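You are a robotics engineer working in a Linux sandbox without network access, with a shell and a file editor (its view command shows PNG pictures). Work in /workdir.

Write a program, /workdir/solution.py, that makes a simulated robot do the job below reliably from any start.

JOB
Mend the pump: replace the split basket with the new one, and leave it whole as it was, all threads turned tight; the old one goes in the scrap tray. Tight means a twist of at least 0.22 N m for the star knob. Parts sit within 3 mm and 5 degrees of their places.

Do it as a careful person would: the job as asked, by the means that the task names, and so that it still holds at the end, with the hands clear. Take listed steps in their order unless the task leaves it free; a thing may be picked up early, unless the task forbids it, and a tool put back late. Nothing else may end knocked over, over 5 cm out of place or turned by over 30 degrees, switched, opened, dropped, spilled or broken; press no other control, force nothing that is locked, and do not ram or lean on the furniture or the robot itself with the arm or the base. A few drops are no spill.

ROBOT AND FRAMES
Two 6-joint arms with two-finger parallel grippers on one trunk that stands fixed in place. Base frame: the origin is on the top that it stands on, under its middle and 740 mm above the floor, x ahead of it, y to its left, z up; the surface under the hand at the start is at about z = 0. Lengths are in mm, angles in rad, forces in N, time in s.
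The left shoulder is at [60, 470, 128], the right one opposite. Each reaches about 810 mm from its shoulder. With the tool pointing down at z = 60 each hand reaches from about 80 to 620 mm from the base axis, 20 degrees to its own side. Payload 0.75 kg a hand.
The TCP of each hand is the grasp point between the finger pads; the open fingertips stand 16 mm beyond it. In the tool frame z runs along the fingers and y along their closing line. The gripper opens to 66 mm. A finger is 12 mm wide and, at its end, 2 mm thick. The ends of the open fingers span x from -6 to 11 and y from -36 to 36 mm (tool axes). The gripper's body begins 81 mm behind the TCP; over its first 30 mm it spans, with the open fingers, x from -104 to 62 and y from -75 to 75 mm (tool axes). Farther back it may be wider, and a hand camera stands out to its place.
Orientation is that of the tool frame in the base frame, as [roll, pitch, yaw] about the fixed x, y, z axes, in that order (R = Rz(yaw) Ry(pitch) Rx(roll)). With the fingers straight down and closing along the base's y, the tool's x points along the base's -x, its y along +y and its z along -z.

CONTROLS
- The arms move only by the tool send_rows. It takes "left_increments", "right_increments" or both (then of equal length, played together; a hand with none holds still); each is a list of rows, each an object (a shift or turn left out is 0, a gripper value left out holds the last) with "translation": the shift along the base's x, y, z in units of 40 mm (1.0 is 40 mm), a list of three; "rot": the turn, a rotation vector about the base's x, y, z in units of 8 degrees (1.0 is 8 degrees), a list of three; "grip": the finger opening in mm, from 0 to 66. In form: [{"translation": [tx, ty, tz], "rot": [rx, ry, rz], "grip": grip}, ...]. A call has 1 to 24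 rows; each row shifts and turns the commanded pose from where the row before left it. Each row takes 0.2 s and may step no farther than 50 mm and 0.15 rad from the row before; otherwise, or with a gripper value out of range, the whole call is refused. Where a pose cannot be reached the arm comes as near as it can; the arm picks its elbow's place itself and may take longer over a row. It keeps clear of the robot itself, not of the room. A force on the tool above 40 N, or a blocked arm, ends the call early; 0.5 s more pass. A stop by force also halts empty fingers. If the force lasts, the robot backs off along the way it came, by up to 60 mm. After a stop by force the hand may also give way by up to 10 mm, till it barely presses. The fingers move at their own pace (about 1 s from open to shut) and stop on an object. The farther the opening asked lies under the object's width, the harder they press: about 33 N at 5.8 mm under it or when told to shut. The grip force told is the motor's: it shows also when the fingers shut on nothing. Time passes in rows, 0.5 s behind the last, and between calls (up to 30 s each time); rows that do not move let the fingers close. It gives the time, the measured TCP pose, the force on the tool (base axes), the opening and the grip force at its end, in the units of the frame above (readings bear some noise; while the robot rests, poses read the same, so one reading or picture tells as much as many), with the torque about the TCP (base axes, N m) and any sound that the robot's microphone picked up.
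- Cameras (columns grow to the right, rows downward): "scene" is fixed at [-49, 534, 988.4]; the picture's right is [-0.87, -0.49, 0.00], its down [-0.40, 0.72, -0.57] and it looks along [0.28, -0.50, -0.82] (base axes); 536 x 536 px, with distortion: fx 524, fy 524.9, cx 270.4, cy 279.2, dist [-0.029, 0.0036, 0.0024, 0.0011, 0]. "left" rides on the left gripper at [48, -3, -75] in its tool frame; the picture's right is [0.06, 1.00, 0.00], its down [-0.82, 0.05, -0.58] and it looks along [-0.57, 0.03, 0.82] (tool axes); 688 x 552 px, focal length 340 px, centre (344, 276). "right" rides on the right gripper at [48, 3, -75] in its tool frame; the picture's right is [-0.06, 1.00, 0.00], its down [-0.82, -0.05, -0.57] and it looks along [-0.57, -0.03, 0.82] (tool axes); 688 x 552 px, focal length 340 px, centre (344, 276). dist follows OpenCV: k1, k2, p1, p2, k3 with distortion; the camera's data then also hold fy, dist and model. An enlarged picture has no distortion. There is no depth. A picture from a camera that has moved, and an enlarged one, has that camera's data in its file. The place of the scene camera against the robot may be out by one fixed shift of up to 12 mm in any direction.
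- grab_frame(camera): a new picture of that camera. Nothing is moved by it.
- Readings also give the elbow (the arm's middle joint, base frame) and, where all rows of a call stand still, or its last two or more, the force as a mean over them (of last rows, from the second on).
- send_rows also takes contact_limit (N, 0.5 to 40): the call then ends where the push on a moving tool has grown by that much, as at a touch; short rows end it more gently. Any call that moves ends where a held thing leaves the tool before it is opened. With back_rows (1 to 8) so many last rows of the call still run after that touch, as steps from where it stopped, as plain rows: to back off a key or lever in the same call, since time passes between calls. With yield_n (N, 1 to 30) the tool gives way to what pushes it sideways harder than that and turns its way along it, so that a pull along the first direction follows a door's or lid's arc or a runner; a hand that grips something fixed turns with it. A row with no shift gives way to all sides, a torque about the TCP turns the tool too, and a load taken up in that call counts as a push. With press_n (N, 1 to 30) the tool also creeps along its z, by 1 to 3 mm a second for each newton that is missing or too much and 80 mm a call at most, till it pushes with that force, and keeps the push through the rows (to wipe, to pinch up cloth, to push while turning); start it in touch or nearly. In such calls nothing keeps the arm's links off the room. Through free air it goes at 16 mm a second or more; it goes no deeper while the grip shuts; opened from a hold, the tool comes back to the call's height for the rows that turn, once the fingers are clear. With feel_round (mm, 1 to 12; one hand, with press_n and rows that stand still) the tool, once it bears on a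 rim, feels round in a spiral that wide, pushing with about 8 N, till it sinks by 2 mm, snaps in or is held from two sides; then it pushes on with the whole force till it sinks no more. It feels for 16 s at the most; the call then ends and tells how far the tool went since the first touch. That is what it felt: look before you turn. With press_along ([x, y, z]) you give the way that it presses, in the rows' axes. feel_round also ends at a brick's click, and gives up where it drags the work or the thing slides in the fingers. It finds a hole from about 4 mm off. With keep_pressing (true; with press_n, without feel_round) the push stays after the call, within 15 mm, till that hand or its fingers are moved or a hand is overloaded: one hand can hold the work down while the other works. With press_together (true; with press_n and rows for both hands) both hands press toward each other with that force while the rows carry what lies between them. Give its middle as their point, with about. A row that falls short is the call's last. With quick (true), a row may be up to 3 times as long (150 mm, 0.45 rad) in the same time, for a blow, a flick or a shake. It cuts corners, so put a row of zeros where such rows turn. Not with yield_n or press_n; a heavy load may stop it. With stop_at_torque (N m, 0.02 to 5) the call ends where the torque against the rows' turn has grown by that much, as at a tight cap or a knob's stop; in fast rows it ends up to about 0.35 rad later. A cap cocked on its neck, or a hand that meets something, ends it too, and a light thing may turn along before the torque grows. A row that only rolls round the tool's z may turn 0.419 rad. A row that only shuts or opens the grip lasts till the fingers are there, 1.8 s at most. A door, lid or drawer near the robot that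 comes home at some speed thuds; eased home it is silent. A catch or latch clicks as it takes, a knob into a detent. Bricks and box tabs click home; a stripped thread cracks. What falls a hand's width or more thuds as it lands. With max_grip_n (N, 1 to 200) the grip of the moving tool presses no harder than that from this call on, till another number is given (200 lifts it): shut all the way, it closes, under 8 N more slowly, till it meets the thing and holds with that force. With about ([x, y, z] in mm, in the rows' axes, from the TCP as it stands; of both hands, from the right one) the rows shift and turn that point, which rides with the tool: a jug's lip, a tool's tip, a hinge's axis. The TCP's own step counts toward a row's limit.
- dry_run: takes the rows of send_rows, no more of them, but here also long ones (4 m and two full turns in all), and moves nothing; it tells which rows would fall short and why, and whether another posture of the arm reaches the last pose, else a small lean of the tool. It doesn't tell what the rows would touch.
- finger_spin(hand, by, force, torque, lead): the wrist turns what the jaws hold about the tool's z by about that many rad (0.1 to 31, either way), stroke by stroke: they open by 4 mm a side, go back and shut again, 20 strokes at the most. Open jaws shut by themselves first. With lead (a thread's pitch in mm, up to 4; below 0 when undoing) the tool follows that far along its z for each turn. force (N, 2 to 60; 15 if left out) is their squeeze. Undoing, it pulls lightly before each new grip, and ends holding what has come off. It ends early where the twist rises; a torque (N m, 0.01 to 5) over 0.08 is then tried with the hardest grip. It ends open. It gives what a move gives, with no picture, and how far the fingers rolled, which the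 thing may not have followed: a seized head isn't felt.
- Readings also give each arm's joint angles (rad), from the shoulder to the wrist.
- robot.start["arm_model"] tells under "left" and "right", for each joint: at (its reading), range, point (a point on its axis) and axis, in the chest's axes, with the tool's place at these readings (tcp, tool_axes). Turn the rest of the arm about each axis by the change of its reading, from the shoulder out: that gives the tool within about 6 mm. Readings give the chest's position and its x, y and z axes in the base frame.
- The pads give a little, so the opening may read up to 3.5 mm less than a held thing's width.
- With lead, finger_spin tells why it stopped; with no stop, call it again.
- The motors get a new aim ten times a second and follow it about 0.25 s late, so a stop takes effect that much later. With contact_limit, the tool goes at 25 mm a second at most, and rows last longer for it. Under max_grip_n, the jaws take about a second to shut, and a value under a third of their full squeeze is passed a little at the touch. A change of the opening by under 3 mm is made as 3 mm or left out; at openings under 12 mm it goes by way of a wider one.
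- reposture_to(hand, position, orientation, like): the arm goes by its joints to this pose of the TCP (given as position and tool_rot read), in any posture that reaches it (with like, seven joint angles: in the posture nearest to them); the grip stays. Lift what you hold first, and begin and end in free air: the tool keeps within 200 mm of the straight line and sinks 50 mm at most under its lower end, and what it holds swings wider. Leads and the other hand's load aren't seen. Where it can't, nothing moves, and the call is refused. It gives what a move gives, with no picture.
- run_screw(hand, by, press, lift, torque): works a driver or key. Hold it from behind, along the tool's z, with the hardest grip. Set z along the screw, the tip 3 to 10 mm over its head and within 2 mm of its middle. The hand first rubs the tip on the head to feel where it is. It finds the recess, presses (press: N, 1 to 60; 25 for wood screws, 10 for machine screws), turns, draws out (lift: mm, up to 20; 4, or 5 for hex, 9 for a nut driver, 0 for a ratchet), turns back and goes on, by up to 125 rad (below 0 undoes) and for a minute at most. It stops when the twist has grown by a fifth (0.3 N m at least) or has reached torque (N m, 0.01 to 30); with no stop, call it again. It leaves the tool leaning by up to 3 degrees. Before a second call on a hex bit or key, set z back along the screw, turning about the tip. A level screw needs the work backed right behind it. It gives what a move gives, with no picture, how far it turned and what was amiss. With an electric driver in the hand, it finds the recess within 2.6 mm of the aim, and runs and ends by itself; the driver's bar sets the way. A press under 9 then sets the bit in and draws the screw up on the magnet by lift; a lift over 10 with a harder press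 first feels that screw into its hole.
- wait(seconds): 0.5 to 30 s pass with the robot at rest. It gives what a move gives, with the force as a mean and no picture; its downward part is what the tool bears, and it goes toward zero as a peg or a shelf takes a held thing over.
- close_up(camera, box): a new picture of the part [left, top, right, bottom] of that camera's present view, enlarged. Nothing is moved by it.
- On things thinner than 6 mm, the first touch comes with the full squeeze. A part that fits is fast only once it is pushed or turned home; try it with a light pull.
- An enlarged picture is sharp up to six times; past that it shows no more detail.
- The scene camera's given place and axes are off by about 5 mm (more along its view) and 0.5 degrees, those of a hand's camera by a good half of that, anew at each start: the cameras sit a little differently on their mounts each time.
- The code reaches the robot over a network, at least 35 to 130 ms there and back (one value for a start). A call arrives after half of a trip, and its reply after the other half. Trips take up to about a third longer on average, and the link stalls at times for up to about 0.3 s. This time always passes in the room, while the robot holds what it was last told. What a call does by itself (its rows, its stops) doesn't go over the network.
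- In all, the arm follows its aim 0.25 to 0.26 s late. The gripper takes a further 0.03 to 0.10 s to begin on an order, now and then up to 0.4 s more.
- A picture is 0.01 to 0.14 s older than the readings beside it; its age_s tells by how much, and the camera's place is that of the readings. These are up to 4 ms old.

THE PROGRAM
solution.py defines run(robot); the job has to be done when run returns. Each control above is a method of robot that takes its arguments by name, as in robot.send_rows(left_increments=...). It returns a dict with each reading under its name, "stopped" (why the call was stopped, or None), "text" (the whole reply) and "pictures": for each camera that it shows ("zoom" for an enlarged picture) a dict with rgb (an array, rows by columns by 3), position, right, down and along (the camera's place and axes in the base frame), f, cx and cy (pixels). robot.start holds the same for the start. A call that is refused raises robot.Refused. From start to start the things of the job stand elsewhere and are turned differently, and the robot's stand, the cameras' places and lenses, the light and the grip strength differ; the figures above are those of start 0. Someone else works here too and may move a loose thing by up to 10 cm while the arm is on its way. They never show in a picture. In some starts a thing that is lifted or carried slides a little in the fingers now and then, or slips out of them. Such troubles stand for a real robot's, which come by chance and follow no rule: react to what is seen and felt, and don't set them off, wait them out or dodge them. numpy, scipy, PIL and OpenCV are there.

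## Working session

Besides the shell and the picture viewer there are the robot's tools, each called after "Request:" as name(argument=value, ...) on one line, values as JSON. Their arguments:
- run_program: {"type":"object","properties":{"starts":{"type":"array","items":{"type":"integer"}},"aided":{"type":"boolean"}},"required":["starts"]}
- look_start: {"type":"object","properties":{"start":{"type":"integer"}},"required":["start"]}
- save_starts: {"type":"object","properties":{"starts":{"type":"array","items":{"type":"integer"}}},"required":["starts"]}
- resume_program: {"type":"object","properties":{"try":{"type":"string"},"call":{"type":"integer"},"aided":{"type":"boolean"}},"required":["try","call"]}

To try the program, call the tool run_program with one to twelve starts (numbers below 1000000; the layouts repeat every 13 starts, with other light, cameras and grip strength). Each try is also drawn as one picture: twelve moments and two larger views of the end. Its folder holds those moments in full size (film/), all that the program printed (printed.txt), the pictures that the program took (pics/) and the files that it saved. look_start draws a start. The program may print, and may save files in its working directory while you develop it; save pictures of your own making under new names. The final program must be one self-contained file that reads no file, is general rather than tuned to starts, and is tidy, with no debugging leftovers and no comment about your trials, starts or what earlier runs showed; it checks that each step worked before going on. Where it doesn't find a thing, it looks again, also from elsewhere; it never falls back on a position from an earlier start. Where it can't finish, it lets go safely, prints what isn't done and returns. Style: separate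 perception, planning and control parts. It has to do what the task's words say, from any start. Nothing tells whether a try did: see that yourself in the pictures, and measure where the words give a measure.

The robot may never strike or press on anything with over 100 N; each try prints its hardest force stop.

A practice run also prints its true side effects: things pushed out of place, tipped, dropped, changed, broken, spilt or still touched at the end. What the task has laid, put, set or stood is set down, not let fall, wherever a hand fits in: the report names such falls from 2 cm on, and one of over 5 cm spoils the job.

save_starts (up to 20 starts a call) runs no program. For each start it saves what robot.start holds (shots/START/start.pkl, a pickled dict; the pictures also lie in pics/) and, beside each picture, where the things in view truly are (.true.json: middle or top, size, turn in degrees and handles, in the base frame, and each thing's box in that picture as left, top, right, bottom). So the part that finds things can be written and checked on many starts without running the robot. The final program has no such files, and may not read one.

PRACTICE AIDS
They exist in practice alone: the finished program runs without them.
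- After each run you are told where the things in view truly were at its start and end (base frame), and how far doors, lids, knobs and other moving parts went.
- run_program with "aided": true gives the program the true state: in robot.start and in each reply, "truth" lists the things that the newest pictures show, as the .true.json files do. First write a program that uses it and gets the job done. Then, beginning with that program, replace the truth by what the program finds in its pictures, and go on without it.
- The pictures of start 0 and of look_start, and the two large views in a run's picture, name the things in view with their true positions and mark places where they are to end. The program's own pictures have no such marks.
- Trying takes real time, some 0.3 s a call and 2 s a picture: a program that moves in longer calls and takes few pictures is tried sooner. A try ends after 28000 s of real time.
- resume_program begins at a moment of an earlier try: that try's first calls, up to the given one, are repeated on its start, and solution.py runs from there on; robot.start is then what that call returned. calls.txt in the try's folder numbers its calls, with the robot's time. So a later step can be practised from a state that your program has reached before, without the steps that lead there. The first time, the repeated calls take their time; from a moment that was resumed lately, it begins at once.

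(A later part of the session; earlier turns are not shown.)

View /workdir/runs/049_start268/film.png

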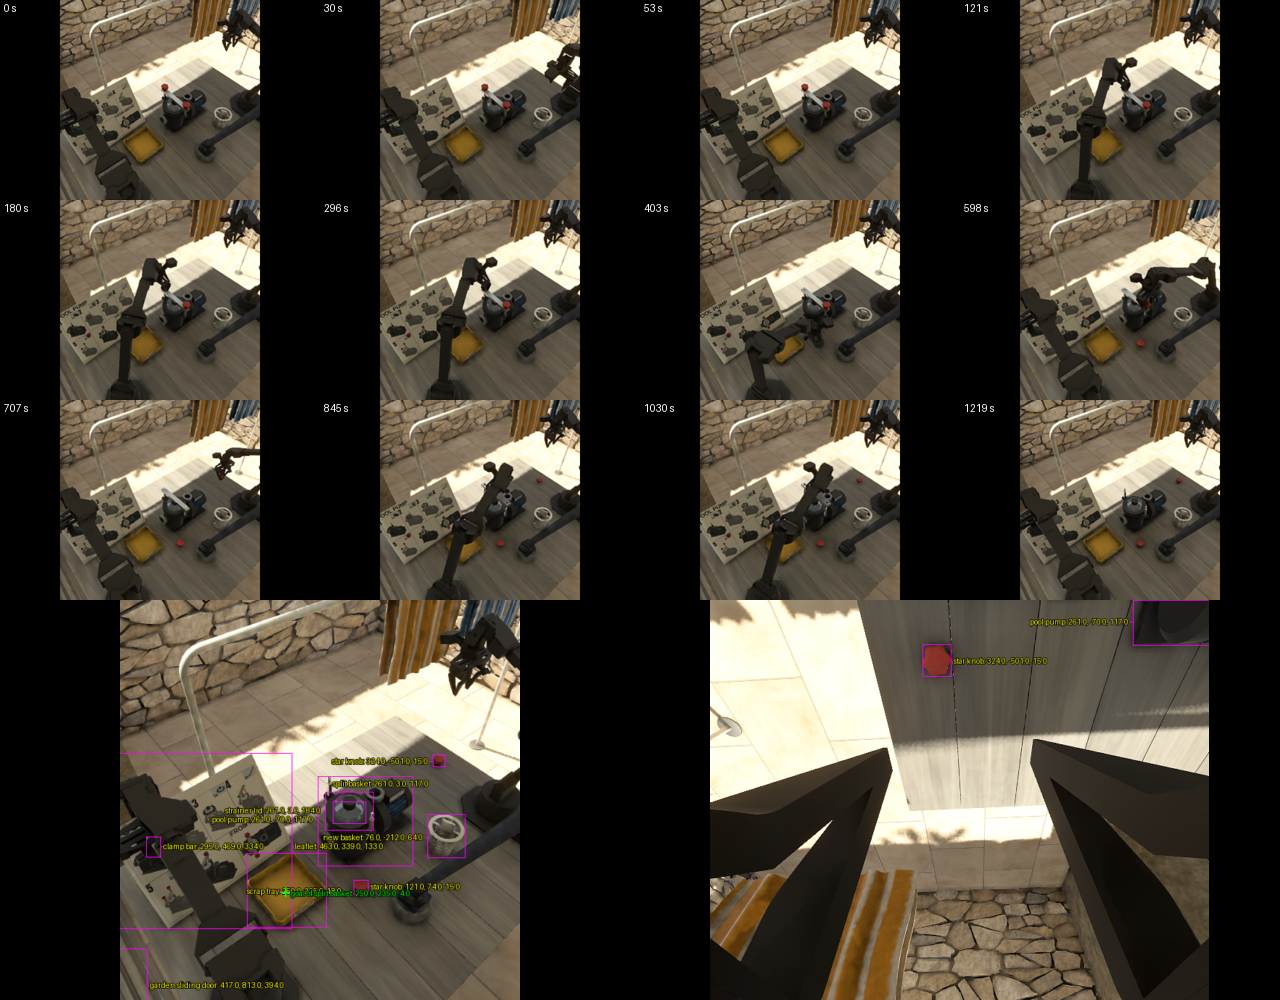

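View /workdir/runs/049_start273/film.png

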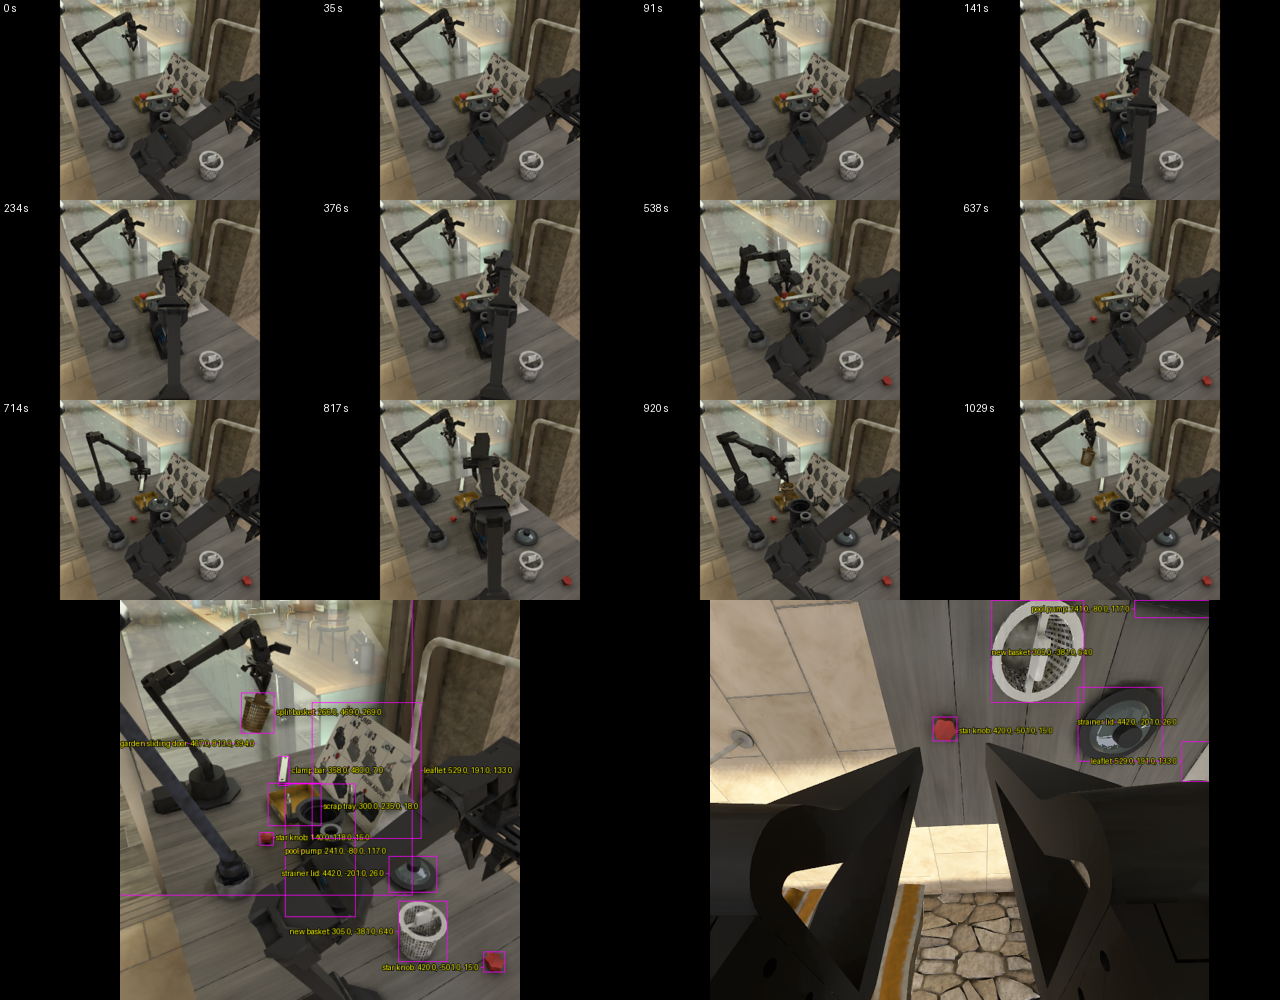

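```bash
cd /workdir && sed -n '254,281p' runs/049_start268/notes.txt | cut -c1-230; ls runs/049_start268/ck; echo; awk '/===== clamp bar table/{f=1} f' runs/049_start273/notes.txt | cut -c1-230 | head -150
```

```text
 246  ===== clamp bar table t 722.6 real 834
 247    plan left tilt 16 cost 35 None
 247    # find pump
 248      swept right 3 p [ 299.9 -468.9  342.1] [-0.1  1.  -2.9  0.1  0.3  0.2] F [0.6, 0.3, -0.6] tw -0.03 w 55.6 0.1
 249     swept left 1 p [229.3  63.5 366.1] [-1.9  0.6  0.9  0.1 -0.1  0.2] F [-1.6, 3.9, -6.2] tw -0.02 w 55.4 0.0
 250      match left (1.5, 0.5) 0.89/296 [ 0.6  0.1 -0.1 -0.1  0.1 -0.1] pic 40
 250     ->  [256.5   4.    0.  -90.2   0. ] err [-4.7 -3.4  1.4  0.3 -4.2 -1.5]
 250    pump [256.5   4.    0.  -90.2   0. ] true [([261.0, 3.0, 184.0], -90.0, 0)] [([261.0, -70.0, 117.0], -90.0, 0)]
 250    plan left tilt 16 cost 35 None
 250    # take left
 250     # reach left
 252       swept left 1 p [245.1   4.4 266.4] [-1.2  0.4  4.  -0.6 -0.2  0.1] F [0.0, 0.9, -0.4] tw 0.00 w 42.5 0.0
 253        match left (1.5, 0.5) 0.93/239 [-0.   0.6 -1.   0.  -0.1  0.2] pic 41
 253       ->  [256.5   4.2   0.  -90.    0. ] err [-6.3 -5.1  4.6  0.5 -4.1 -2.5]
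 253       fit part 1.00/64 [ 0.4  0.1 -0.2 -0.  -0.   0.1] pic 41
 253      clamp bar believed [256.8   4.2 215.8   0.    0. ] true [([261.0, 3.0, 216.0], 0.0, 0)]
 254      settled p [247.2   3.8 260.4] [ 0.7 -0.4 -1.8  0.1 -0.4  0.4] F [1.1, -3.0, 1.7] tw 0.05 w 42.5 0.0
 256      settled p [256.    4.9 226.9] [-0.1  0.6 -1.7  0.4 -0.1  0.4] F [-1.4, 1.9, -2.4] tw 0.00 w 42.5 0.1
 257     clasp p [256.    4.  227.7]  F [0.9, -4.3, 3.2] tw -0.02 w 25.4 32.8
 261     lifted p [255.9   3.4 263.4]  F [2.0, -8.0, 2.0] tw 0.01 w 25.4 33.1
 262      fit part 0.99/67 [ 0.1 -0.1 -0.7 -0.  -0.2  0.2] pic 42
 262     held clamp bar [256.8   3.3 251.7   0.3   0.4] true [([261.0, 2.0, 251.0], 0.0, 0)] hold [ 4.4 -0.1 18.2]
 262    !! Mishap carry the left hand can't get to a place for the clamp bar
 262   # EMPTY HAND
 264     fit part 0.96/68 [0.  0.  0.2 0.  0.1 0. ] pic 43
 264    held clamp bar [256.    3.8 253.8   0.2   0.4] true [([261.0, 3.0, 254.0], 0.0, 0)] hold [ 4.3 -0.1 18.1]
 264    !! Mishap empty_hand the left hand can't get to a place for the clamp bar
 264   # EMPTY HAND
0033_star_knob_table.pkl
0134_star_knob_table.pkl
0246_clamp_bar_table.pkl
0262_mishap.pkl
0264_mishap.pkl
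0266_mishap.pkl
0268_mishap.pkl
0270_mishap.pkl
0272_mishap.pkl
0274_mishap.pkl
0276_mishap.pkl
0278_mishap.pkl
0280_mishap.pkl
0282_mishap.pkl
0284_failed.pkl
0284_mishap.pkl
0286_mishap.pkl
0288_mishap.pkl
0291_end.pkl

 194  ===== clamp bar table t 574.0 real 714
 195    plan left tilt 20 cost 27 None
 195    # find pump
 197     swept left 3 p [226.3  65.3 358.8] [ 0.4  0.4 -0.1  0.1  0.2  0.1] F [0.4, -1.7, 1.2] tw -0.00 w 55.6 0.1
 198      match left (1.5, 0.5) 0.91/307 [ 1.1 -1.  -0.1 -0.1  0.  -0.1] pic 40
 198     ->  [ 256.4   -7.9    0.  -102.3    0. ] err [-5.5 -4.5  1.8 -1.2 -1.8 -2.7]
 198    pump [ 256.4   -7.9    0.  -102.3    0. ] true [([257.0, -9.0, 184.0], -103.0, 0)] [([241.0, -80.0, 117.0], -103.0, 0)]
 198    plan left tilt 20 cost 27 None
 198    # take left
 198     # reach left
 200       swept left 2 p [244.7  -4.1 264.4] [ 1.4  1.   2.8 -0.2  0.2 -0.1] F [-1.9, 3.1, -2.9] tw 0.01 w 42.4 0.1
 201        match left (1.5, 0.5) 0.91/243 [-0.3 -1.4 -0.5 -0.2 -0.3  0.1] pic 41
 201       ->  [ 256.    -8.2    0.  -102.3    0. ] err [-5.7 -5.3  1.4 -0.6 -1.2 -3.3]
 201       fit part 1.00/63 [ 0.3 -0.   0.  -0.  -0.   0.1] pic 41
 201      clamp bar believed [256.3  -8.3 216.  -12.1   0. ] true [([257.0, -9.0, 216.0], -12.0, 0)]
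 201      settled p [245.4  -3.7 264.7] [ 2.2  1.8  3.1 -0.2  0.3 -0.3] F [-1.9, 3.1, -2.9] tw 0.01 w 42.4 0.1
 202      settled p [255.4  -7.8 227.8] [ 0.5  0.2 -0.9  0.1  0.2 -0. ] F [1.1, -1.6, 0.3] tw 0.02 w 42.4 0.0
 203     clasp p [255.3  -7.8 227.8]  F [1.8, -3.6, 2.5] tw -0.01 w 25.4 32.6
 205          REPLY send_rows ['stopped in row 6 (left hand): the held thing left the tool; the commanded pose is now the measured one']
 205       !! Mishap send stopped in row 6 (left hand): the held thing left the tool; the commanded pose is now the measured one
 205   # EMPTY HAND
 211   # TRACK clamp bar
 211    # find pump
 212     swept left 2 p [226.7  64.1 359.3] [ 0.4 -0.2  0.4 -0.1 -0.1  0.1] F [0.3, -1.5, 1.1] tw -0.01 w 65.9 0.0
 213      match left (1.5, 0.5) 0.62/344 [ 0.3  0.4 -0.1  0.1 -0.  -0.2] pic 42
 213     ->  [ 256.2   -8.1    0.  -102.4    0. ] err [-5.4 -4.5  1.9 -1.2 -1.8 -2.8]
 213    pump [ 256.2   -8.1    0.  -102.4    0. ] true [([257.0, -9.0, 184.0], -103.0, 0)] [([241.0, -80.0, 117.0], -103.0, 0)]
 213    # SEARCH clamp bar
 214      swept left 1 p [299.6 470.3 347.1] [-0.3  0.2  2.1  0.2 -1.   0.1] F [0.1, -0.6, 0.2] tw -0.00 w 65.9 0.0
 215     swept right 1 p [223.6 -85.  304.5] [ 0.  -1.2 -0.8 -0.2  0.1  0.3] F [-1.6, -4.1, -4.5] tw -0.03 w 55.4 0.1
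 216     sightings [255.7  -7.9   0. ] 250 pic 43 0.67/114 [365.6  88.7 221.7  42.8   3.1] | 0.60/114 [480.7 228.1  29.3  53.2   9.1] | 0.51/114 [401.  239.7  32.8  81.9   9.6]
 217       swept right 1 p [ 297.9 -471.2  347.6] [-2.  -1.3  2.6 -0.2 -0.8 -0.1] F [1.6, 0.8, 2.4] tw 0.02 w 55.4 0.1
 218      swept left 1 p [301.8 306.2 194.3] [-0.6  0.   4.4 -0.3 -0.6  0.2] F [0.5, 0.0, 2.1] tw 0.03 w 65.9 0.1
 219      sightings [401.  239.7  32.8] 100 pic 44 0.74/101 [389.6 239.8  36.3 -81.1  13.1] | 0.71/100 [392.7 224.5  32.1 -80.1  14.1] | 0.53/103 [411.2 188.2  10.1  87.1   0.6]
 219      fit free 0.74/101 [-0.1  0.   0.1  0.  -0.2 -0.1] pic 44
 219      fit free 0.76/95 [ 2.5  1.8 -2.7  2.3 -0.7  1.8] pic 44
 219      fit free 0.57/102 [-0.6  0.1  0.8 -0.2  0.7 -0.2] pic 44
 219      fit free 0.54/107 [-0.3  0.1  0.3  0.2 -0.5  0.1] pic 44
 219      fit free 0.69/100 [-2.5  0.9  6.6  2.2 -5.2  2.5] pic 44
 219     INSPECT False 0.76 mount
 219     clamp bar believed [256.2  -8.1 216.  -12.4   0. ] true [([258.0, -8.0, 216.0], -13.0, 0)]
 220      swept left 1 p [299.9 469.7 343.2] [-0.  -0.4 -1.8 -0.   0.2  0.2] F [-0.6, -0.5, -1.4] tw 0.00 w 65.9 0.0
 221     sightings [200.   0.   0.] 520 pic 45 0.69/98 [149.5  -6.1 201.3  81.3   9.5] | 0.77/52 [225.9 237.2   9.9  89.7   2.2] | 0.66/114 [201.6 237.6   6.5  90.7   2.3]
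 222      swept right 1 p [143.9 -42.  341.4] [ 1.4  0.3 -2.9  0.   0.2  0.2] F [1.1, 5.1, 3.4] tw -0.02 w 55.4 0.1
 223       match right (1.5, 0.5) 0.60/294 [-0.1  0.6 -0.4  0.1  0.  -0.3] pic 46
 223      ->  [ 256.1   -7.9    0.  -102.6    0. ] err [-3.6  0.9  1.1  0.8  1.1  0.5]
 223      sightings [149.5  -6.1 201.3] 100 pic 46 1.00/85 [256.9  -8.  217.7 168.    1.3] | 0.77/79 [282.2  -0.4 199.  168.4  10.3] | 0.91/23 [202.8  10.9  27.2  76.7  12. ]
 223      fit free 1.00/86 [-0.  -0.2  0.3 -0.   0.2  0.1] pic 46
 223      fit free 0.81/78 [-1.6 -0.7  1.7  0.6  0.2  0.2] pic 46
 223      fit free 0.91/23 [ 0.1  0.3 -0.5  0.1  0.2 -0. ] pic 46
 223      fit free 0.94/16 [-0.   0.3 -0.4 -0.1  0.2  0.4] pic 46
 223      fit free 0.58/38 [-0.2  0.1 -0.   0.1  0.1 -0. ] pic 46
 223      fit free 0.59/96 [ 6.9  1.5 -4.4  1.6 -3.8 -1.4] pic 46
 223     INSPECT True 1.00 mount
 223     clamp bar believed [256.9  -8.2 218.  168.1   1.4] true [([258.0, -8.0, 216.0], -13.0, 0)]
 223   clamp bar believed [256.9  -8.2 218.  168.1   1.4] true [([258.0, -8.0, 216.0], -13.0, 0)]
 224    plan left tilt 20 cost 30 None
 224    # find pump
 225      swept right 1 p [ 298.7 -471.3  347.8] [-1.2 -1.4  2.8 -0.1 -0.5 -0.3] F [1.0, -0.4, 1.5] tw -0.02 w 55.4 0.1
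 226     swept left 1 p [228.   63.4 358.9] [ 1.6 -1.2 -0.   0.  -0.   0. ] F [2.4, -3.5, 2.8] tw -0.02 w 65.9 0.2
 227      match left (1.5, 0.5) 0.70/327 [ 0.2 -0.3 -0.1 -0.   0.   0.1] pic 48
 227     ->  [ 256.3   -8.1    0.  -102.5    0. ] err [-5.4 -4.4  1.9 -1.2 -1.8 -2.8]
 227    pump [ 256.3   -8.1    0.  -102.5    0. ] true [([257.0, -9.0, 184.0], -103.0, 0)] [([241.0, -80.0, 117.0], -103.0, 0)]
 227    plan left tilt 20 cost 30 None
 227    # take left
 227     # reach left
 229       swept left 1 p [245.3  -6.4 264.3] [ 0.5 -0.1  0.4 -0.1 -0.   0. ] F [-0.6, 1.2, -0.8] tw -0.02 w 42.9 0.1
 230        match left (1.5, 0.5) 0.82/239 [-0.2 -1.1 -0.4 -0.3  0.1 -0.2] pic 49
 230       ->  [ 256.4   -8.     0.  -102.6    0. ] err [-5.7 -5.3  1.4 -0.6 -1.2 -3.2]
 230       fit part 0.88/67 [ 0.7  0.2 -0.5 -0.  -0.  -0.2] pic 49
 230      clamp bar believed [257.8  -8.1 217.5 167.9   1.3] true [([258.0, -8.0, 216.0], -13.0, 0)]
 230      settled p [245.3  -6.4 264.4] [-0.3 -0.5  1.1  0.  -0.   0.4] F [-0.6, 1.2, -0.8] tw -0.02 w 42.9 0.1
 232      settled p [257.2  -7.6 228.8] [ 0.6  0.4 -1.4  0.1  0.2  0.1] F [-1.4, 2.3, -1.4] tw -0.04 w 42.9 0.1
 233     clasp p [256.9  -8.3 228.9]  F [0.4, -0.9, 1.0] tw 0.01 w 25.4 33.0
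 237     lifted p [256.9  -9.4 265.6]  F [-0.4, 0.2, -2.3] tw 0.03 w 25.4 32.8
 238      fit part 0.96/67 [ 0.3 -0.  -1.5 -0.3 -1.4 -0.2] pic 50
 238     held clamp bar [257.6  -9.5 252.8 167.6   0.5] true [([258.0, -9.0, 253.0], -13.0, 0)] hold [ 5.5 -0.  19. ]
 240    swept left 4 p [361.4 479.4  60.1] [ 1.8  0.   0.3 -0.  -0.1  0. ] F [1.0, -0.5, -2.3] tw 0.03 w 25.4 32.3
 241    # set_down left
 242      fit part 0.91/68 [-0.   0.3 -1.3  0.5 -0.4 -0.1] pic 52
 242     held clamp bar [ 361.7  480.2   46.  -118.3    0.7] true [([358.0, 480.0, 47.0], 62.0, 0)] hold [ 5.7  0.1 20.3]
 249     lowered -1.4 p [361.7 479.4  19.7] [ 1.8  0.1 -1.4  0.2 -0.5 -0. ] F [-2.7, 0.1, 11.5] tw -0.03 w 25.4 33.1
 252      WATCH clamp bar [255.  -8. 216.] -> [358. 480.   7.] 62.0 0
 253      match left (4, 2) 0.96/79 [ 0.6  1.5 -0.1  0.1 -0.   0.3] pic 53
 253     ->  [ 362.3  481.2    0.  -118.     0. ] err [ 2.2 -4.1  0.5  0.1 -0.9 -3.6]
 253    clamp bar believed [ 362.3  481.2    7.  -118.     0. ] true [([358.0, 480.0, 7.0], 62.0, 0)]
 253  ===== strainer lid table t 713.2 real 838
 254    plan right tilt 16 cost 22 None
 254    # find pump
 255      swept left 2 p [297.7 470.5 346. ] [-2.2  0.4  1.   0.  -0.6 -0.1] F [-1.9, -0.4, -3.3] tw 0.01 w 42.4 0.0
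 256     swept right 1 p [229.1 -68.6 364.3] [-2.2 -1.5 -0.8 -0.2  0.   0.4] F [-1.4, -2.8, -4.1] tw -0.02 w 55.4 0.1
 257      match right (1.5, 0.5) 0.91/292 [ 0.2  0.7  0.   0.  -0.1  0. ] pic 55
 257     ->  [ 256.4   -7.6    0.  -102.5    0. ] err [-3.   1.4  1.1  1.   0.9  0.6]
 257    pump [ 256.4   -7.6    0.  -102.5    0. ] true [([257.0, -9.0, 184.0], -103.0, 0)] [([241.0, -80.0, 117.0], -103.0, 0)]
 257    plan right tilt 16 cost 22 None
 257    # take right
 257     # reach right
 259       swept right 1 p [247.4 -11.8 241.8] [-1.5  1.5 -1.7 -0.2  0.   0.1] F [2.3, 4.3, 2.8] tw -0.01 w 52.4 0.2
 260        match right (1.5, 0.5) 0.90/137 [ 0.   0.6 -0.5  0.2 -0.  -0.1] pic 56
 260       ->  [ 256.4   -7.6    0.  -102.6    0. ] err [-3.2  1.8  0.7  0.9  1.1  0.2]
 260       fit part 0.92/110 [ 0.1  0.1 -0.1  0.1  0.   0. ] pic 56
 260      strainer lid believed [ 256.5   -7.6  183.4 -102.6    0.1] true [([257.0, -9.0, 184.0], -103.0, 0)]
 260      settled p [247.5 -11.7 242.3] [-1.5  1.6 -1.2 -0.2  0.   0.1] F [2.3, 4.3, 2.8] tw -0.01 w 52.4 0.2
 261      settled p [257.1  -7.9 209.5] [ 0.5 -0.4 -0.3 -0.1  0.2 -0.2] F [-0.1, -2.1, -1.3] tw -0.00 w 52.4 0.0
 262     clasp p [257.1  -7.3 209.7]  F [0.5, 1.2, -0.3] tw -0.00 w 34.8 32.4
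 266     lifted p [255.9  -8.1 297.8]  F [-0.9, -1.5, -2.0] tw -0.00 w 34.8 32.7
 267      fit part 0.76/72 [ 0.1  0.1 -0.5  0.1  0.   0. ] pic 57
 267     held strainer lid [ 255.8   -8.2  271.3 -102.6    0.2] true [([257.0, -9.0, 272.0], -103.0, 0)] hold [14.3  0.  50. ]
 269    swept right 4 p [ 441.6 -201.    90.4] [ 1.4 -1.3 -1.7 -0.1  0.   0. ] F [1.3, 1.0, -0.9] tw 0.01 w 34.8 32.0
 270    # set_down right
 271      fit part 0.79/71 [-0.1 -0.  -0.3  0.   0.1 -0. ] pic 59
 271     held strainer lid [ 441.3 -201.3   63.5 -104.     0.1] true [([441.0, -203.0, 65.0], -108.0, 0)] hold [14.5  0.1 50.3]
 278     lowered -0.9 p [ 441.9 -198.8   51.5] [ 1.7  0.9 -0.9  0.2 -0.5  0.1] F [-2.0, -0.9, 6.4] tw 0.02 w 34.8 32.3
 281      WATCH strainer lid [255.  -8. 184.] -> [ 442. -201.   26.] -107.0 0
 282      match right (4, 2) 0.93/107 [-0.2 -0.4 -0.3  0.1  0.2 -0. ] pic 60
 282     ->  [ 442.1 -199.3    0.  -103.9    0. ] err [-0.1  2.5  1.   1.3  0.3 -0.6]
 282    strainer lid believed [ 442.1 -199.3   25.5 -103.9    0. ] true [([442.0, -201.0, 26.0], -107.0, 0)]
 282  ===== split basket tray t 767.4 real 892
 283    plan right tilt 24 cost 82 [  40. -140.    0.   60.    0.]
 283    # find scrap tray
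 284      swept right 1 p [ 297.4 -468.9  348.2] [-2.5  1.   3.2 -0.  -0.8 -0.2] F [0.3, 0.4, 0.8] tw 0.02 w 51.6 0.0
 285     swept left 2 p [287.1 257.6 232.3] [ 1.7  1.1  1.9 -0.1 -0.4 -0.1] F [0.5, 0.4, -1.2] tw -0.02 w 42.4 0.1
 286      match left (12, 5) 0.95/66 [-2.4 -3.6  0.1 -0.1  0.1  0.4] pic 62
 286     ->  [300.9 236.2   0.    0.5   0. ] err [-1.2 -4.  -0.1 -1.  -1.7 -3.1]
 286    scrap tray believed [300.9 236.2  17.5   0.5   0. ] true [([300.0, 235.0, 4.0], -90.0, None), ([300.0, 235.0, 18.0], -90.0, 0)]
 286    # find pump
 287      swept left 2 p [299.9 469.9 344.8] [-0.  -0.2 -0.2  0.1 -0.4  0.1] F [-0.6, 0.0, -0.2] tw -0.02 w 42.4 0.1
 288     swept right 1 p [228.2 -67.  363.7] [-3.  -0.3 -1.5  0.  -0.1  0.2] F [-0.7, 0.0, -2.0] tw 0.02 w 51.6 0.0
 289      match right (1.5, 0.5) 0.90/377 [ 0.1  0.1 -0.2 -0.  -0.   0. ] pic 63
 289     ->  [ 256.5   -7.5    0.  -102.6    0. ] err [-3.1  1.3  1.2  1.   0.9  0.6]
 289    pump [ 256.5   -7.5    0.  -102.6    0. ] true [([442.0, -201.0, 26.0], -107.0, 0)] [([241.0, -80.0, 117.0], -103.0, 0)]
 289    plan right tilt 24 cost 82 [  40. -140.    0.   60.    0.]
 289    # take right
 289     # reach right
 291       swept right 1 p [253.3 -20.2 203.3] [-0.1  1.  -2.3 -0.2 -0.1 -0.1] F [1.2, 4.1, 1.6] tw -0.02 w 25.7 0.0
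 292        match right (1.5, 0.5) 0.79/197 [ 0.  -0.  -0.4 -0.  -0.1 -0.2] pic 64
 292       ->  [ 256.3   -7.4    0.  -102.7    0. ] err [-2.2  2.1  2.5  1.1  1.  -0.2]
 292       fit part 0.90/115 [ 0.1  0.3 -0.4  0.1 -0.1  0.1] pic 64
 292      split basket believed [ 256.3   -7.3  115.6 -102.6    0.1] true [([257.0, -9.0, 117.0], -103.0, 0)]
 292      settled p [253.5 -20.1 203.6] [ 0.3  1.  -1.6 -0.3 -0.  -0.1] F [1.2, 4.1, 1.6] tw -0.02 w 25.7 0.0
 295      settled p [256.3  -7.  175. ] [-0.   0.2  1.8  0.2 -0.1  0.2] F [0.2, 0.8, -1.1] tw 0.02 w 25.7 0.0
 296     clasp p [256.5  -7.1 175.1]  F [-0.2, -0.6, 0.2] tw -0.02 w 7.8 33.1
 300     lifted p [256.5  -8.  316.4]  F [1.2, 3.4, 2.0] tw 0.04 w 7.8 33.3
 301      fit part 0.76/78 [-0.1  0.9 -0.3  0.7 -0.  -0.1] pic 65
 301     held split basket [ 256.4   -8.2  256.7 -102.8    0.8] true [([257.0, -10.0, 258.0], -103.0, 0)] hold [ 50.    0.4 112.1]
 303    swept right 3 p [  39.4 -140.5  184.4] [-0.1  0.4  1.7  0.1 -0.1  0.1] F [-0.4, 1.2, 0.0] tw -0.00 w 7.8 33.5
 304    # set_down right
 305      fit part 0.71/78 [-0.1  0.1 -0.1  0.1  0.   0.1] pic 67
 305     held split basket [  40.  -139.5  124.6   60.3    0.2] true [([41.0, -139.0, 126.0], 60.0, 1)] hold [ 50.    0.3 112.1]
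 312     lowered -0.7 p [  39.3 -140.2  122. ] [-0.2  0.6 -0.7  0.2  0.1 -0.1] F [0.7, 2.0, 6.3] tw 0.02 w 7.8 32.9
```

```bash
cd /workdir && cat src/n_scout.py src/f_world.py; cat dev/env.py dev/ld.py
```

```text
# =============================================================================
# Control: finding things
# =============================================================================


class Scout:
    """Finds things: any camera may guess where one is, a hand's camera makes sure."""

    MIDDLE = np.array([200.0, 0.0, 0.0])

    def __init__(self, robot, world, hands):
        self.robot, self.world, self.hands = robot, world, hands
        self.shift = np.zeros(3)    # of the scene camera from its given place
        self.hand = None            # the one at work
        self.reviewed = None        # the overview in which things were last checked

    def engage(self, side):
        """A hand, once the other one is out of its way."""
        for other in self.hands.values():
            if other.side != side:
                other.rest()
        self.hand = self.hands[side]
        return self.hand

    def nearest(self, point, sides=None):
        return min(sides or self.hands, key=lambda side: length(point - self.hands[side].arm.chain.shoulder))

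    def overview(self):
        """A new picture from the scene camera, with the arms masked out."""
        view = View(self.robot.grab_frame(camera="scene")["pictures"]["scene"])
        view.frame = shifted(view.frame, self.shift)
        for hand in self.hands.values():
            marks = hand.arm.chain.middle_line(hand.arm.q)
            for first in range(len(marks) - 1):
                view.block(marks[first:first + 2], 50)
            view.block(transform(hand.arm.read, hand.points()), 10)
        return view

    def views(self, near):
        """Pictures to search in, each with the middle and half the side of the area that it is good for."""
        if near is not None:
            with suppress(Mishap):
                yield self.engage(self.nearest(near)).look_at(near * (1, 1, 0), 400), near * (1, 1, 0), 250
        for hand in self.hands.values():
            hand.rest()
        if self.reviewed is not None:
            yield self.overview().changed_since(self.reviewed), self.MIDDLE, 520
        yield self.overview(), self.MIDDLE, 520
        for swing in (40, 0, 75):
            for side in self.hands:
                hand = self.engage(side)
                hand.rest(swing * DEG)
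                view = hand.view()
                yield view, (view.eye + 350 * view.frame[:3, 2]) * (1, 1, 0), 300
            yield self.overview(), self.MIDDLE, 520
        for side, hand in self.hands.items():
            shoulder = hand.arm.chain.shoulder * (1, 1, 0)
            point = shoulder + (110, -math.copysign(110, shoulder[1]), 0)
            with suppress(Mishap):
                yield self.engage(side).look_at(point, 400), point, 250

    def guesses(self, shape, period, near, taken=()):
        """Frames at which a shape seems to stand, away from the taken ones, as long as there are views."""
        for view, centre, half in self.views(near):
            for fit in candidates(view, shape, period, centre, half, taken)[:2]:
                if fit.is_good(0.35, 16):
                    yield levelled(fit.frame, 0.0)

    def find_pump(self, side=None, but=None):
        """Make sure of the pump's place, first with the given hand; but is a part that may have come off it."""
        world = self.world
        if side is not None:
            hand = self.engage(side)
            if hand.see_pump(hand.look_at(transform(world.pump, UP * 200), 260), (NUDGED, MOVED), but=but):
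                return
        for guess in self.guesses(world.pump_shape(but), TURN, None if side is None else world.pump[:3, 3]):
            hand = self.engage(self.nearest(guess[:3, 3]))
            with suppress(Mishap):
                if hand.see_pump(hand.look_at(transform(guess, UP * 200), 290), (GUESSED,), guess, but):
                    return
        raise Failure("the pump is nowhere to be seen")

    def find(self, part, side=None):
        """Make sure of the place of a part that is not on the pump."""
        def shows(side, guess, drift):
            hand, top = self.engage(side), transform(part.frame if guess is None else guess, 2 * part.kind.middle)
            with suppress(Mishap):
                return hand.see_loose(hand.look_at(top, 280), part, drift, guess)

        if part.frame is not None:
            part.trail = part.frame[:3, 3]
            if shows(side or self.nearest(part.trail), None, MOVED):
                return
            if part.kind.leans:
                return self.search(part)
        for guess in self.guesses(part.kind.shape, part.kind.period, part.trail, self.world.twins(part)):
            if shows(self.nearest(guess[:3, 3]), guess, GUESSED):
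                return
        raise Failure(f"the {part.name} is nowhere to be seen")

    def sightings(self, view, part, centre, half):
        """Fits of a part that may lie in any way up to half mm from centre, best first; its twin is masked out."""
        world = self.world
        for twin in world.twins(part):
            view.block(transform(twin, part.kind.shape.skin()), 3)
        areas = world.landing_areas(part, centre, half)
        return fallen_candidates(view, part.kind, areas, [(world.things(part), np.eye(4))])

    def inspect(self, part, side, point, support):
        """Look closely for a part near a point; gives its support there, and takes in how it lies if that will do."""
        world, hand = self.world, self.engage(side)
        view = hand.look_at(point, 230)
        if length((point - world.pump[:3, 3])[:2]) < 150:
            hand.see_pump(view, but=part)
        fits = [fit_freely(view, part.kind, guess.frame, hand.in_the_way(part), 9)
                for guess in self.sightings(view, part, point, 100)[:6]]
        fits = by_merit(fit for fit in fits
                        if fit.count > 0.3 * len(part.kind.whole.edges) and world.could_rest(part, fit.frame))
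        if fits and fits[0].support >= support:
            frame = fits[0].frame
            world.note_landing(part, frame)
            if lean_of(frame) < 12 * DEG and frame[2, 3] < 12 and not part.cramped:
                hand.see_loose(view, part, GUESSED, levelled(frame, 0.0))
        return fits[0].support if fits else 0.0

    def search(self, part):
        """Find a part, from its trail outward, however it lies; a poor match counts if there is no good one."""
        kind, tried = part.kind, []
        for view, centre, half in self.views(part.trail):
            for guess in self.sightings(view, part, centre, half)[:6]:
                point, support = transform(guess.frame, kind.middle), 0.0
                used = [side for _, side, other in tried if length(point - other) < 60]
                if (len(used) < 1 + (guess.support >= kind.proof) and guess.is_good(0.45, 40)
                        and self.world.table.clearance(point) > -30):
                    side = self.nearest(point, set(self.hands) - set(used))
                    with suppress(Mishap):
                        support = self.inspect(part, side, point, kind.proof)
                    if support >= kind.proof:
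                        return
                    tried.append((support, side, point))
        fair = kind.support + 0.05
        for support, side, point in sorted(tried, key=lambda trial: -trial[0]):
            if support >= fair and self.inspect(part, side, point, fair) >= fair:
                return
        raise Failure(f"the {part.name} is nowhere to be seen")

    def sees_on_pump(self, part):
        """Look at how a part sits on the pump; tells whether it is there."""
        view = self.hand.look_at(transform(self.world.frame_of(part), UP * part.kind.handle), 200)
        self.hand.see_pump(view, (NUDGED, MOVED), but=part)
        return self.hand.see_mount(view, part, spread(3, 3, 4, 3, 3, 4))

    def track(self, part):
        """Find out where a part is after a mishap."""
        world = self.world
        if world.frame_of(part) is not None:
            part.trail = world.frame_of(part)[:3, 3]
        if part.frame is None and length((part.trail - (world.pump @ part.seat)[:3, 3])[:2]) < 80:
            part.mount = part.seat
            self.find_pump(self.hand.side, part)
        self.search(part)

    def review(self):
        """Follow, from the scene camera, things that have been moved; tells whether there were any."""
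        world, view = self.world, self.overview()
        news, self.reviewed = view.changed_since(self.reviewed), view
        pump = followed(view, news, world.pump_shape(), TURN, 0.65, world.pump, [], [(world.loose(), np.eye(4))])
        moved, world.pump = pump is not world.pump, pump
        for part in world.standing():
            kind, others = part.kind, [(world.things(part), np.eye(4))]
            frame = followed(view, news, kind.shape, kind.period, kind.proof, part.frame, world.twins(part), others)
            if frame is not part.frame and (kind is SCRAP_TRAY or has_colour(view, kind, frame, others)):
                moved, part.frame = True, frame
        return moved

    def take_stock(self):
        """Make sure of the places of all that stands about."""
        self.find_pump(self.nearest(self.world.pump[:3, 3]))
        for part in self.world.standing():
            self.find(part)

    @staticmethod
    def calibrate(hand):
        for swing in (20, 0, 50):
            hand.rest(swing * DEG)
            if hand.arm.calibrate():
                return
        raise Failure(f"the {hand.side} camera does not show its fingers")

    def survey(self):
        """Find the pump, the new basket and the tray."""
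        world = self.world
        for side in self.hands:
            self.calibrate(self.engage(side))
        self.find_pump()
        self.find_pump(max(self.hands, key=lambda side: side != self.nearest(world.pump[:3, 3])))
        for hand in self.hands.values():
            hand.rest()
        view = self.overview()
        fit = search_shape(view, world.pump_shape(), world.pump, spread(20, 20, 0.1, 0.01, 0.01, 0.01), radius=24)
        if fit.is_good(0.4):
            self.shift = (world.pump - fit.frame)[:3, 3]
        self.find(world.new)
        self.find(world.tray)
        self.reviewed = view

    def map_table(self, swings):
        """Add what the cameras show of the bare table, with each arm swung in by these angles (degrees)."""
        world = self.world
        for side in self.hands:
            hand = self.engage(side)
            for swing in swings:
                hand.rest(swing * DEG)
                for view, weight in ((self.overview(), 0.3), (hand.view(), 1.0)):
                    world.table.observe(view, weight, world.things(), world.things() + ROBOT)


# =============================================================================
# Perception: what is where
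# =============================================================================

ROBOT = (cylinder(55, 0, 80) + joined(cylinder(32, z, z + 80, (-0.3 * (z - 20), 0)) for z in range(80, 720, 80))
         + joined(cylinder(102, 0, 20, (x, y)) + cylinder(68, 0, 170, (x, y)) + box((-140, y - 45, 0), (0, y + 45, 75))
                  for x, y in SHOULDERS))
SIDES = box((-900, 690, -100), (900, 990, 990)) + box((-900, -990, -100), (900, -690, 990))     # where walls may stand
NO_GO = ROBOT + SIDES


class World:
    """The pump, the loose parts and the table, in the base frame."""

    def __init__(self):
        self.pump = None
        self.table = Table()
        self.knobs = [Part("star knob", STAR_KNOB, upright(0, y, KNOB_Z)) for y in (STUD_Y, -STUD_Y)]
        self.bar = Part("clamp bar", CLAMP_BAR, upright(0, 0, BAR_Z, TURN / 4))
        self.lid = Part("strainer lid", STRAINER_LID, upright(0, 0, LID_Z))
        self.old = Part("split basket", STRAINER_BASKET, upright(0, 0, BASKET_Z))
        self.new = Part("new basket", STRAINER_BASKET, self.old.seat)
        self.tray = Part("scrap tray", SCRAP_TRAY)
        self.parts = self.knobs + [self.bar, self.lid, self.old, self.new, self.tray]
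        for part in self.knobs + [self.bar, self.lid, self.old]:
            part.mount = part.seat

    def frame_of(self, part):
        return part.frame if part.mount is None else self.pump @ part.mount

    def standing(self):
        """The parts that stand upright off the pump."""
        return [part for part in self.parts if part.frame is not None and not part.fallen]

    def twins(self, part):
        """The frames of the other parts that look like a part."""
        frames = [self.frame_of(other) for other in self.parts if other.kind is part.kind and other is not part]
        return [frame for frame in frames if frame is not None]

    def landing_areas(self, part, centre, half):
        """Where a part may have fallen, up to half mm from centre: on the table, on or in the pot, or on its seat."""
        pot, seat = self.pump[:3, 3], part.seat[2, 3]
        levels = {RIM_Z + 6, min(RIM_Z + 6, seat + 58), seat} if length((centre - pot)[:2]) < half + 110 else ()
        return [(centre * (1, 1, 0), half)] + [(pot + UP * z, 110) for z in levels]

    def could_rest(self, part, frame):
        """Whether a part could lie still at frame: in the pot, against another thing, or on the table alone."""
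        points = transform(frame, part.kind.whole.skin(8))
        gap = (self.things(part) + ROBOT).gap(points).min()
        if gap < 12:
            return gap > -16 or length((transform(frame, part.kind.middle) - self.pump[:3, 3])[:2]) < 54
        askew = min(abs(lean_of(frame) / DEG - lean) for lean in part.kind.leans)
        return abs(points[:, 2].min()) < 16 and askew < (15 if part.kind is STAR_KNOB else 7)

    def note_landing(self, part, frame):
        """Take in that a part is at frame, on its seat or not; a knob on its stud can only be level."""
        mount = inverse(self.pump) @ frame
        part.frame, part.mount = frame, None
        part.cramped = self.things(part).gap(transform(frame, part.kind.shape.skin())).min() < 12
        if length((mount - part.seat)[:2, 3]) < 12 and mount[2, 3] > part.seat[2, 3] - 12 and lean_of(mount) < 18 * DEG:
            level = upright(*part.seat[:2, 3], mount[2, 3], yaw_of(mount))
            part.frame, part.mount = None, level if part.kind is STAR_KNOB else mount

    def pump_shape(self, but=None):
        """The pump with the parts that show on it, in its own frame."""
        shut = self.lid.mount is not None
        shown = [part for part in self.parts if part.mount is not None and part is not but
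                 and not (shut and part.kind is STRAINER_BASKET)]
        return joined([PUMP] + [OPEN_POT] * (not shut) + [part.kind.shape.placed(part.mount) for part in shown])

    def loose(self, but=()):
        """The things that stand on the table."""
        return joined(part.kind.shape.placed(part.frame)
                      for part in self.parts if part.frame is not None and part not in but)

    def things(self, *but):
        """Everything that stands about, but for the given parts."""
        pump = [] if self.pump is None else [self.pump_shape(but[0] if but else None).placed(self.pump)]
        return joined(pump + [self.loose(but)])

    def taken(self, part):
        """What leaves a part no room on the table: the other things and their berths; the baskets take turns."""
        others = [other for other in self.parts if other is not part and {other.kind, part.kind} != {STRAINER_BASKET}]
        berths = [other.kind.shape.placed(other.berth) for other in others if other.berth is not None]
        return joined([self.things(part), ROBOT] + berths)
import glob
for _f in sorted(glob.glob('/workdir/src/*.py'))+['/workdir/dev/dbg.py','/workdir/dev/bundle.py']:
    exec(compile(open(_f).read(),_f,'exec'))
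exec(open('/workdir/dev/env.py').read())
def shots(run):
    S=pickle.load(open(run+'/shots.pkl','rb'));ps=[p for p in sorted(glob.glob(run+'/pics/*.png')) if not os.path.basename(p).startswith('000')]
    V=[]
    for s,p in zip(S,ps):
        v=View(load(p),s[3]@s[4]);mask_fingers(v,s[3],s[5]);V.append(v)
    return S,V
```

```bash
cd /workdir && awk '$1>=312' runs/049_start273/notes.txt | cut -c1-230 | head -75; ls runs/049_start273/ck
```

```text
 312     lowered -0.7 p [  39.3 -140.2  122. ] [-0.2  0.6 -0.7  0.2  0.1 -0.1] F [0.7, 2.0, 6.3] tw 0.02 w 7.8 32.9
 315      WATCH split basket [255.  -8. 117.] -> [  40. -139.   64.] 60.0 0
 316      match right (4, 2) 0.82/126 [ 0.4  0.1 -0.8  0.  -0.   0.2] pic 68
 316     ->  [  39.8 -139.1    0.    60.1    0. ] err [-4.3  1.3  1.8  0.6  1.5 -0.4]
 316    split basket believed [  39.8 -139.1   63.    60.1    0. ] true [([40.0, -139.0, 64.0], 60.0, 0)]
 316   in tray False
 317    plan left tilt 28 cost 52 None
 317    # find scrap tray
 320      swept right 2 p [ 296.  -470.5  347.5] [-3.9 -0.6  2.5 -0.1 -0.3 -0.1] F [-1.5, 0.1, -1.8] tw -0.01 w 25.9 0.0
 321     swept left 2 p [284.3 252.7 232.9] [ 0.9 -0.6  2.4 -0.2 -0.4 -0. ] F [0.2, -0.9, 1.0] tw 0.01 w 42.4 0.1
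 322      match left (12, 5) 1.00/65 [-0.4 -0.2 -0.3 -0.1  0.1  0.1] pic 70
 322     ->  [300.7 236.1   0.    0.6   0. ] err [-1.3 -4.1  0.  -1.  -1.7 -3.1]
 322    scrap tray believed [300.7 236.1  17.5   0.6   0. ] true [([300.0, 235.0, 4.0], -90.0, None), ([300.0, 235.0, 18.0], -90.0, 0)]
 322    # find split basket
 323     swept left 2 p [ 43.8 -19.6 343.3] [ 0.1  1.   1.  -0.  -0.2 -0.1] F [0.1, -0.1, -0.2] tw -0.01 w 42.4 0.0
 324     match left (12, 5) 0.94/155 [ 0.1  3.3 -1.7  0.3 -0.   0.3] pic 71
 324      match left (12, 5) 0.94/155 [ 0.1  3.3 -1.7  0.3 -0.  -1.7] pic 71
 324     ->  [  39.9 -136.2    0.    60.5    0. ] err [-7.8 -3.3  1.9 -1.9 -1.1 -2.7]
 324    split basket believed [  39.9 -136.2   63.    60.5    0. ] true [([40.0, -139.0, 64.0], 60.0, 0)]
 324    plan left tilt 28 cost 49 None
 324    # take left
 324     # reach left
 326       swept left 2 p [  51.5 -122.   162.7] [ 3.5 -0.2 11.2 -1.1 -0.5  0. ] F [-0.5, 1.2, 0.3] tw -0.04 w 25.4 0.1
 327        match left (4, 2) 0.84/127 [-3.3 -0.8 -1.9  0.1  0.1 -0. ] pic 72
 327       ->  [  37.3 -137.5    0.    60.5    0. ] err [-7.5 -3.6  3.4 -2.4 -1.4 -2.3]
 327      split basket believed [  37.3 -137.5   63.    60.5    0. ] true [([40.0, -139.0, 64.0], 60.0, 0)]
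 328      settled p [  46.2 -122.5  152.8] [ 0.7  0.6  1.3 -0.1 -0.3 -0. ] F [0.0, 4.0, -1.2] tw -0.02 w 25.4 0.1
 331      settled p [  37.8 -137.4  120.4] [ 0.4  0.  -0.2 -0.  -0.  -0.1] F [-0.6, 5.4, -1.6] tw -0.04 w 25.4 0.0
 332     clasp p [  38.  -137.4  120.5]  F [0.0, 0.7, -0.9] tw -0.02 w 7.8 32.9
 333     lifted p [  39.3 -137.5  179.7]  F [-0.1, 6.8, -3.2] tw 0.01 w 7.8 33.0
 334      fit part 0.40/83 [ -6.   -7.8 -10.   -4.8   3.4  -0.2] pic 73
 334     held split basket [  39.2 -137.8  122.4   60.6    0.1] true [([42.0, -140.0, 108.0], 61.0, 0)] hold [ 56.2  -0.  106.4]
 336    swept left 5 p [300.1 236.  186. ] [-0.2 -0.2 -2.4  0.   0.5 -0.1] F [1.1, -0.7, 1.7] tw -0.01 w 7.8 33.5
 337    # set_down left
 338      fit part 0.27/81 [ 1.4 -1.2 -6.  -0.9 -2.3 -0.6] pic 75
 338     held split basket [299.9 235.9 128.6 165.7   0.5] true [([298.0, 237.0, 109.0], 166.0, 1)] hold [ 56.2  -0.  106.4]
 342     lowered 19.7 p [303.2 233.  144. ] [ 2.9 -3.2 19.6 -1.2 -1.3 -0.3] F [-1.2, -0.3, 14.5] tw -0.00 w 7.8 33.0
 342     !! Mishap set_down the split basket finds no stand there
 342   # EMPTY HAND
 344    lifted p [303.2 232.9 178.2]  F [1.3, -0.6, -0.1] tw -0.02 w 7.8 33.1
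 345     fit part 0.27/81 [-4.2  0.6 -3.3 -0.   1.1 -0.5] pic 76
 345    held split basket [304.4 231.8 120.8 165.8   1.4] true [([302.0, 234.0, 102.0], 166.0, 0)] hold [ 56.2  -0.  106.4]
 347    swept left 5 p [  41.3 -138.6  178.7] [ 1.1  1.1 -1.6  0.1 -0.2 -0.1] F [-1.0, 7.0, -3.2] tw 0.00 w 7.8 32.7
 348    # set_down left
 349      fit part 0.28/83 [-1.   1.8 -3.9 -0.7  1.3  0.7] pic 78
 349     held split basket [  41.3 -138.8  121.4   58.1    0.2] true [([46.0, -141.0, 106.0], 58.0, 1)] hold [ 56.2  -0.  106.4]
 353     lowered 19.9 p [  40.6 -141.4  140.3] [ 0.4 -1.7 19.9 -0.9  0.1  0.1] F [-0.1, -4.8, 6.1] tw 0.01 w 7.8 33.2
 353     !! Mishap set_down the split basket finds no stand there
 353   # EMPTY HAND
 355    lifted p [  42.5 -141.7  178.6]  F [-0.1, 3.6, -2.3] tw -0.00 w 7.8 32.5
 356     fit part 0.28/83 [ 2.6  7.3 -4.3  2.2 -0.7  0.5] pic 79
 356    held split basket [  42.3 -142.6  121.2   58.2    0.6] true [([46.0, -143.0, 102.0], 58.0, 0)] hold [ 56.2  -0.  106.4]
 358    swept left 3 p [121.  239.2 177.7] [ 0.7 -0.9 -2.7  0.2  0.2  0.1] F [0.2, -0.9, -1.4] tw -0.02 w 7.8 33.5
 359    # set_down left
 360      fit part 0.24/85 [-2.7  0.8  1.3  0.5  0.8 -0.2] pic 81
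 360     held split basket [120.5 239.2 120.3  14.8   0.3] true [([122.0, 239.0, 102.0], 15.0, 1)] hold [ 56.2  -0.  106.4]
 364     lowered 17.6 p [120.5 237.8 137.9] [ 0.2 -2.3 17.5 -1.4  0.2  0.4] F [2.2, 3.6, 24.4] tw 0.02 w 8.1 32.9
 364     !! Mishap set_down the split basket finds no stand there
 364   # EMPTY HAND
 366    lifted p [120.5 238.  177.4]  F [-0.3, 0.0, -0.8] tw 0.04 w 8.1 32.4
 367     fit part 0.29/93 [-2.5 -0.2  4.9  0.1 -0.2  0.1] pic 82
 367    held split basket [120.3 236.4 120.1  15.    1.4] true [([121.0, 237.0, 103.0], 15.0, 0)] hold [ 56.2  -0.  106.4]
 369    swept left 3 p [499.3 518.9 177.6] [-0.3 -1.2 -2.7  0.2  0.3 -0.1] F [0.4, 0.5, -0.4] tw 0.00 w 7.8 33.0
 370    # set_down left
 371      fit part 0.37/99 [-8.   7.4  9.3  3.4  4.2 -1.2] pic 84
 371     held split basket [499.3 519.  120.3 156.4   0.4] true [([495.0, 523.0, 96.0], 157.0, 1)] hold [ 56.2  -0.  106.4]
 375     lowered 25.0 p [501.  519.7 145.3] [ 1.3 -0.4 24.9  0.1 -1.1  0.1] F [-3.0, -0.8, 10.6] tw 0.03 w 7.8 32.7
 375     !! Mishap set_down the split basket finds no stand there
 375   # EMPTY HAND
 377    lifted p [500.3 519.9 174.4]  F [2.2, 0.9, 0.3] tw 0.00 w 7.8 33.4
 378     fit part 0.40/88 [ 3.8 -1.2  2.3 -0.3 -1.2  0.6] pic 85
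 378    held split basket [500.8 520.  117.  156.7   0.3] true [([495.0, 524.0, 93.0], 156.0, 1)] hold [ 56.2  -0.  106.4]
 378    !! Mishap empty_hand the left hand can't get to a place for the split basket
 378   # EMPTY HAND
 380    lifted p [499.3 520.2 176.1]  F [-1.5, 0.1, 0.3] tw -0.02 w 7.8 33.4
0035_star_knob_table.pkl
0136_star_knob_table.pkl
0194_clamp_bar_table.pkl
0205_mishap.pkl
0253_strainer_lid_table.pkl
0282_split_basket_tray.pkl
0342_mishap.pkl
0353_mishap.pkl
0364_mishap.pkl
0375_mishap.pkl
0378_mishap.pkl
0381_mishap.pkl
0383_mishap.pkl
0385_mishap.pkl
0387_mishap.pkl
0389_mishap.pkl
0391_failed.pkl
0391_mishap.pkl
0393_mishap.pkl
0395_mishap.pkl
0398_end.pkl
```

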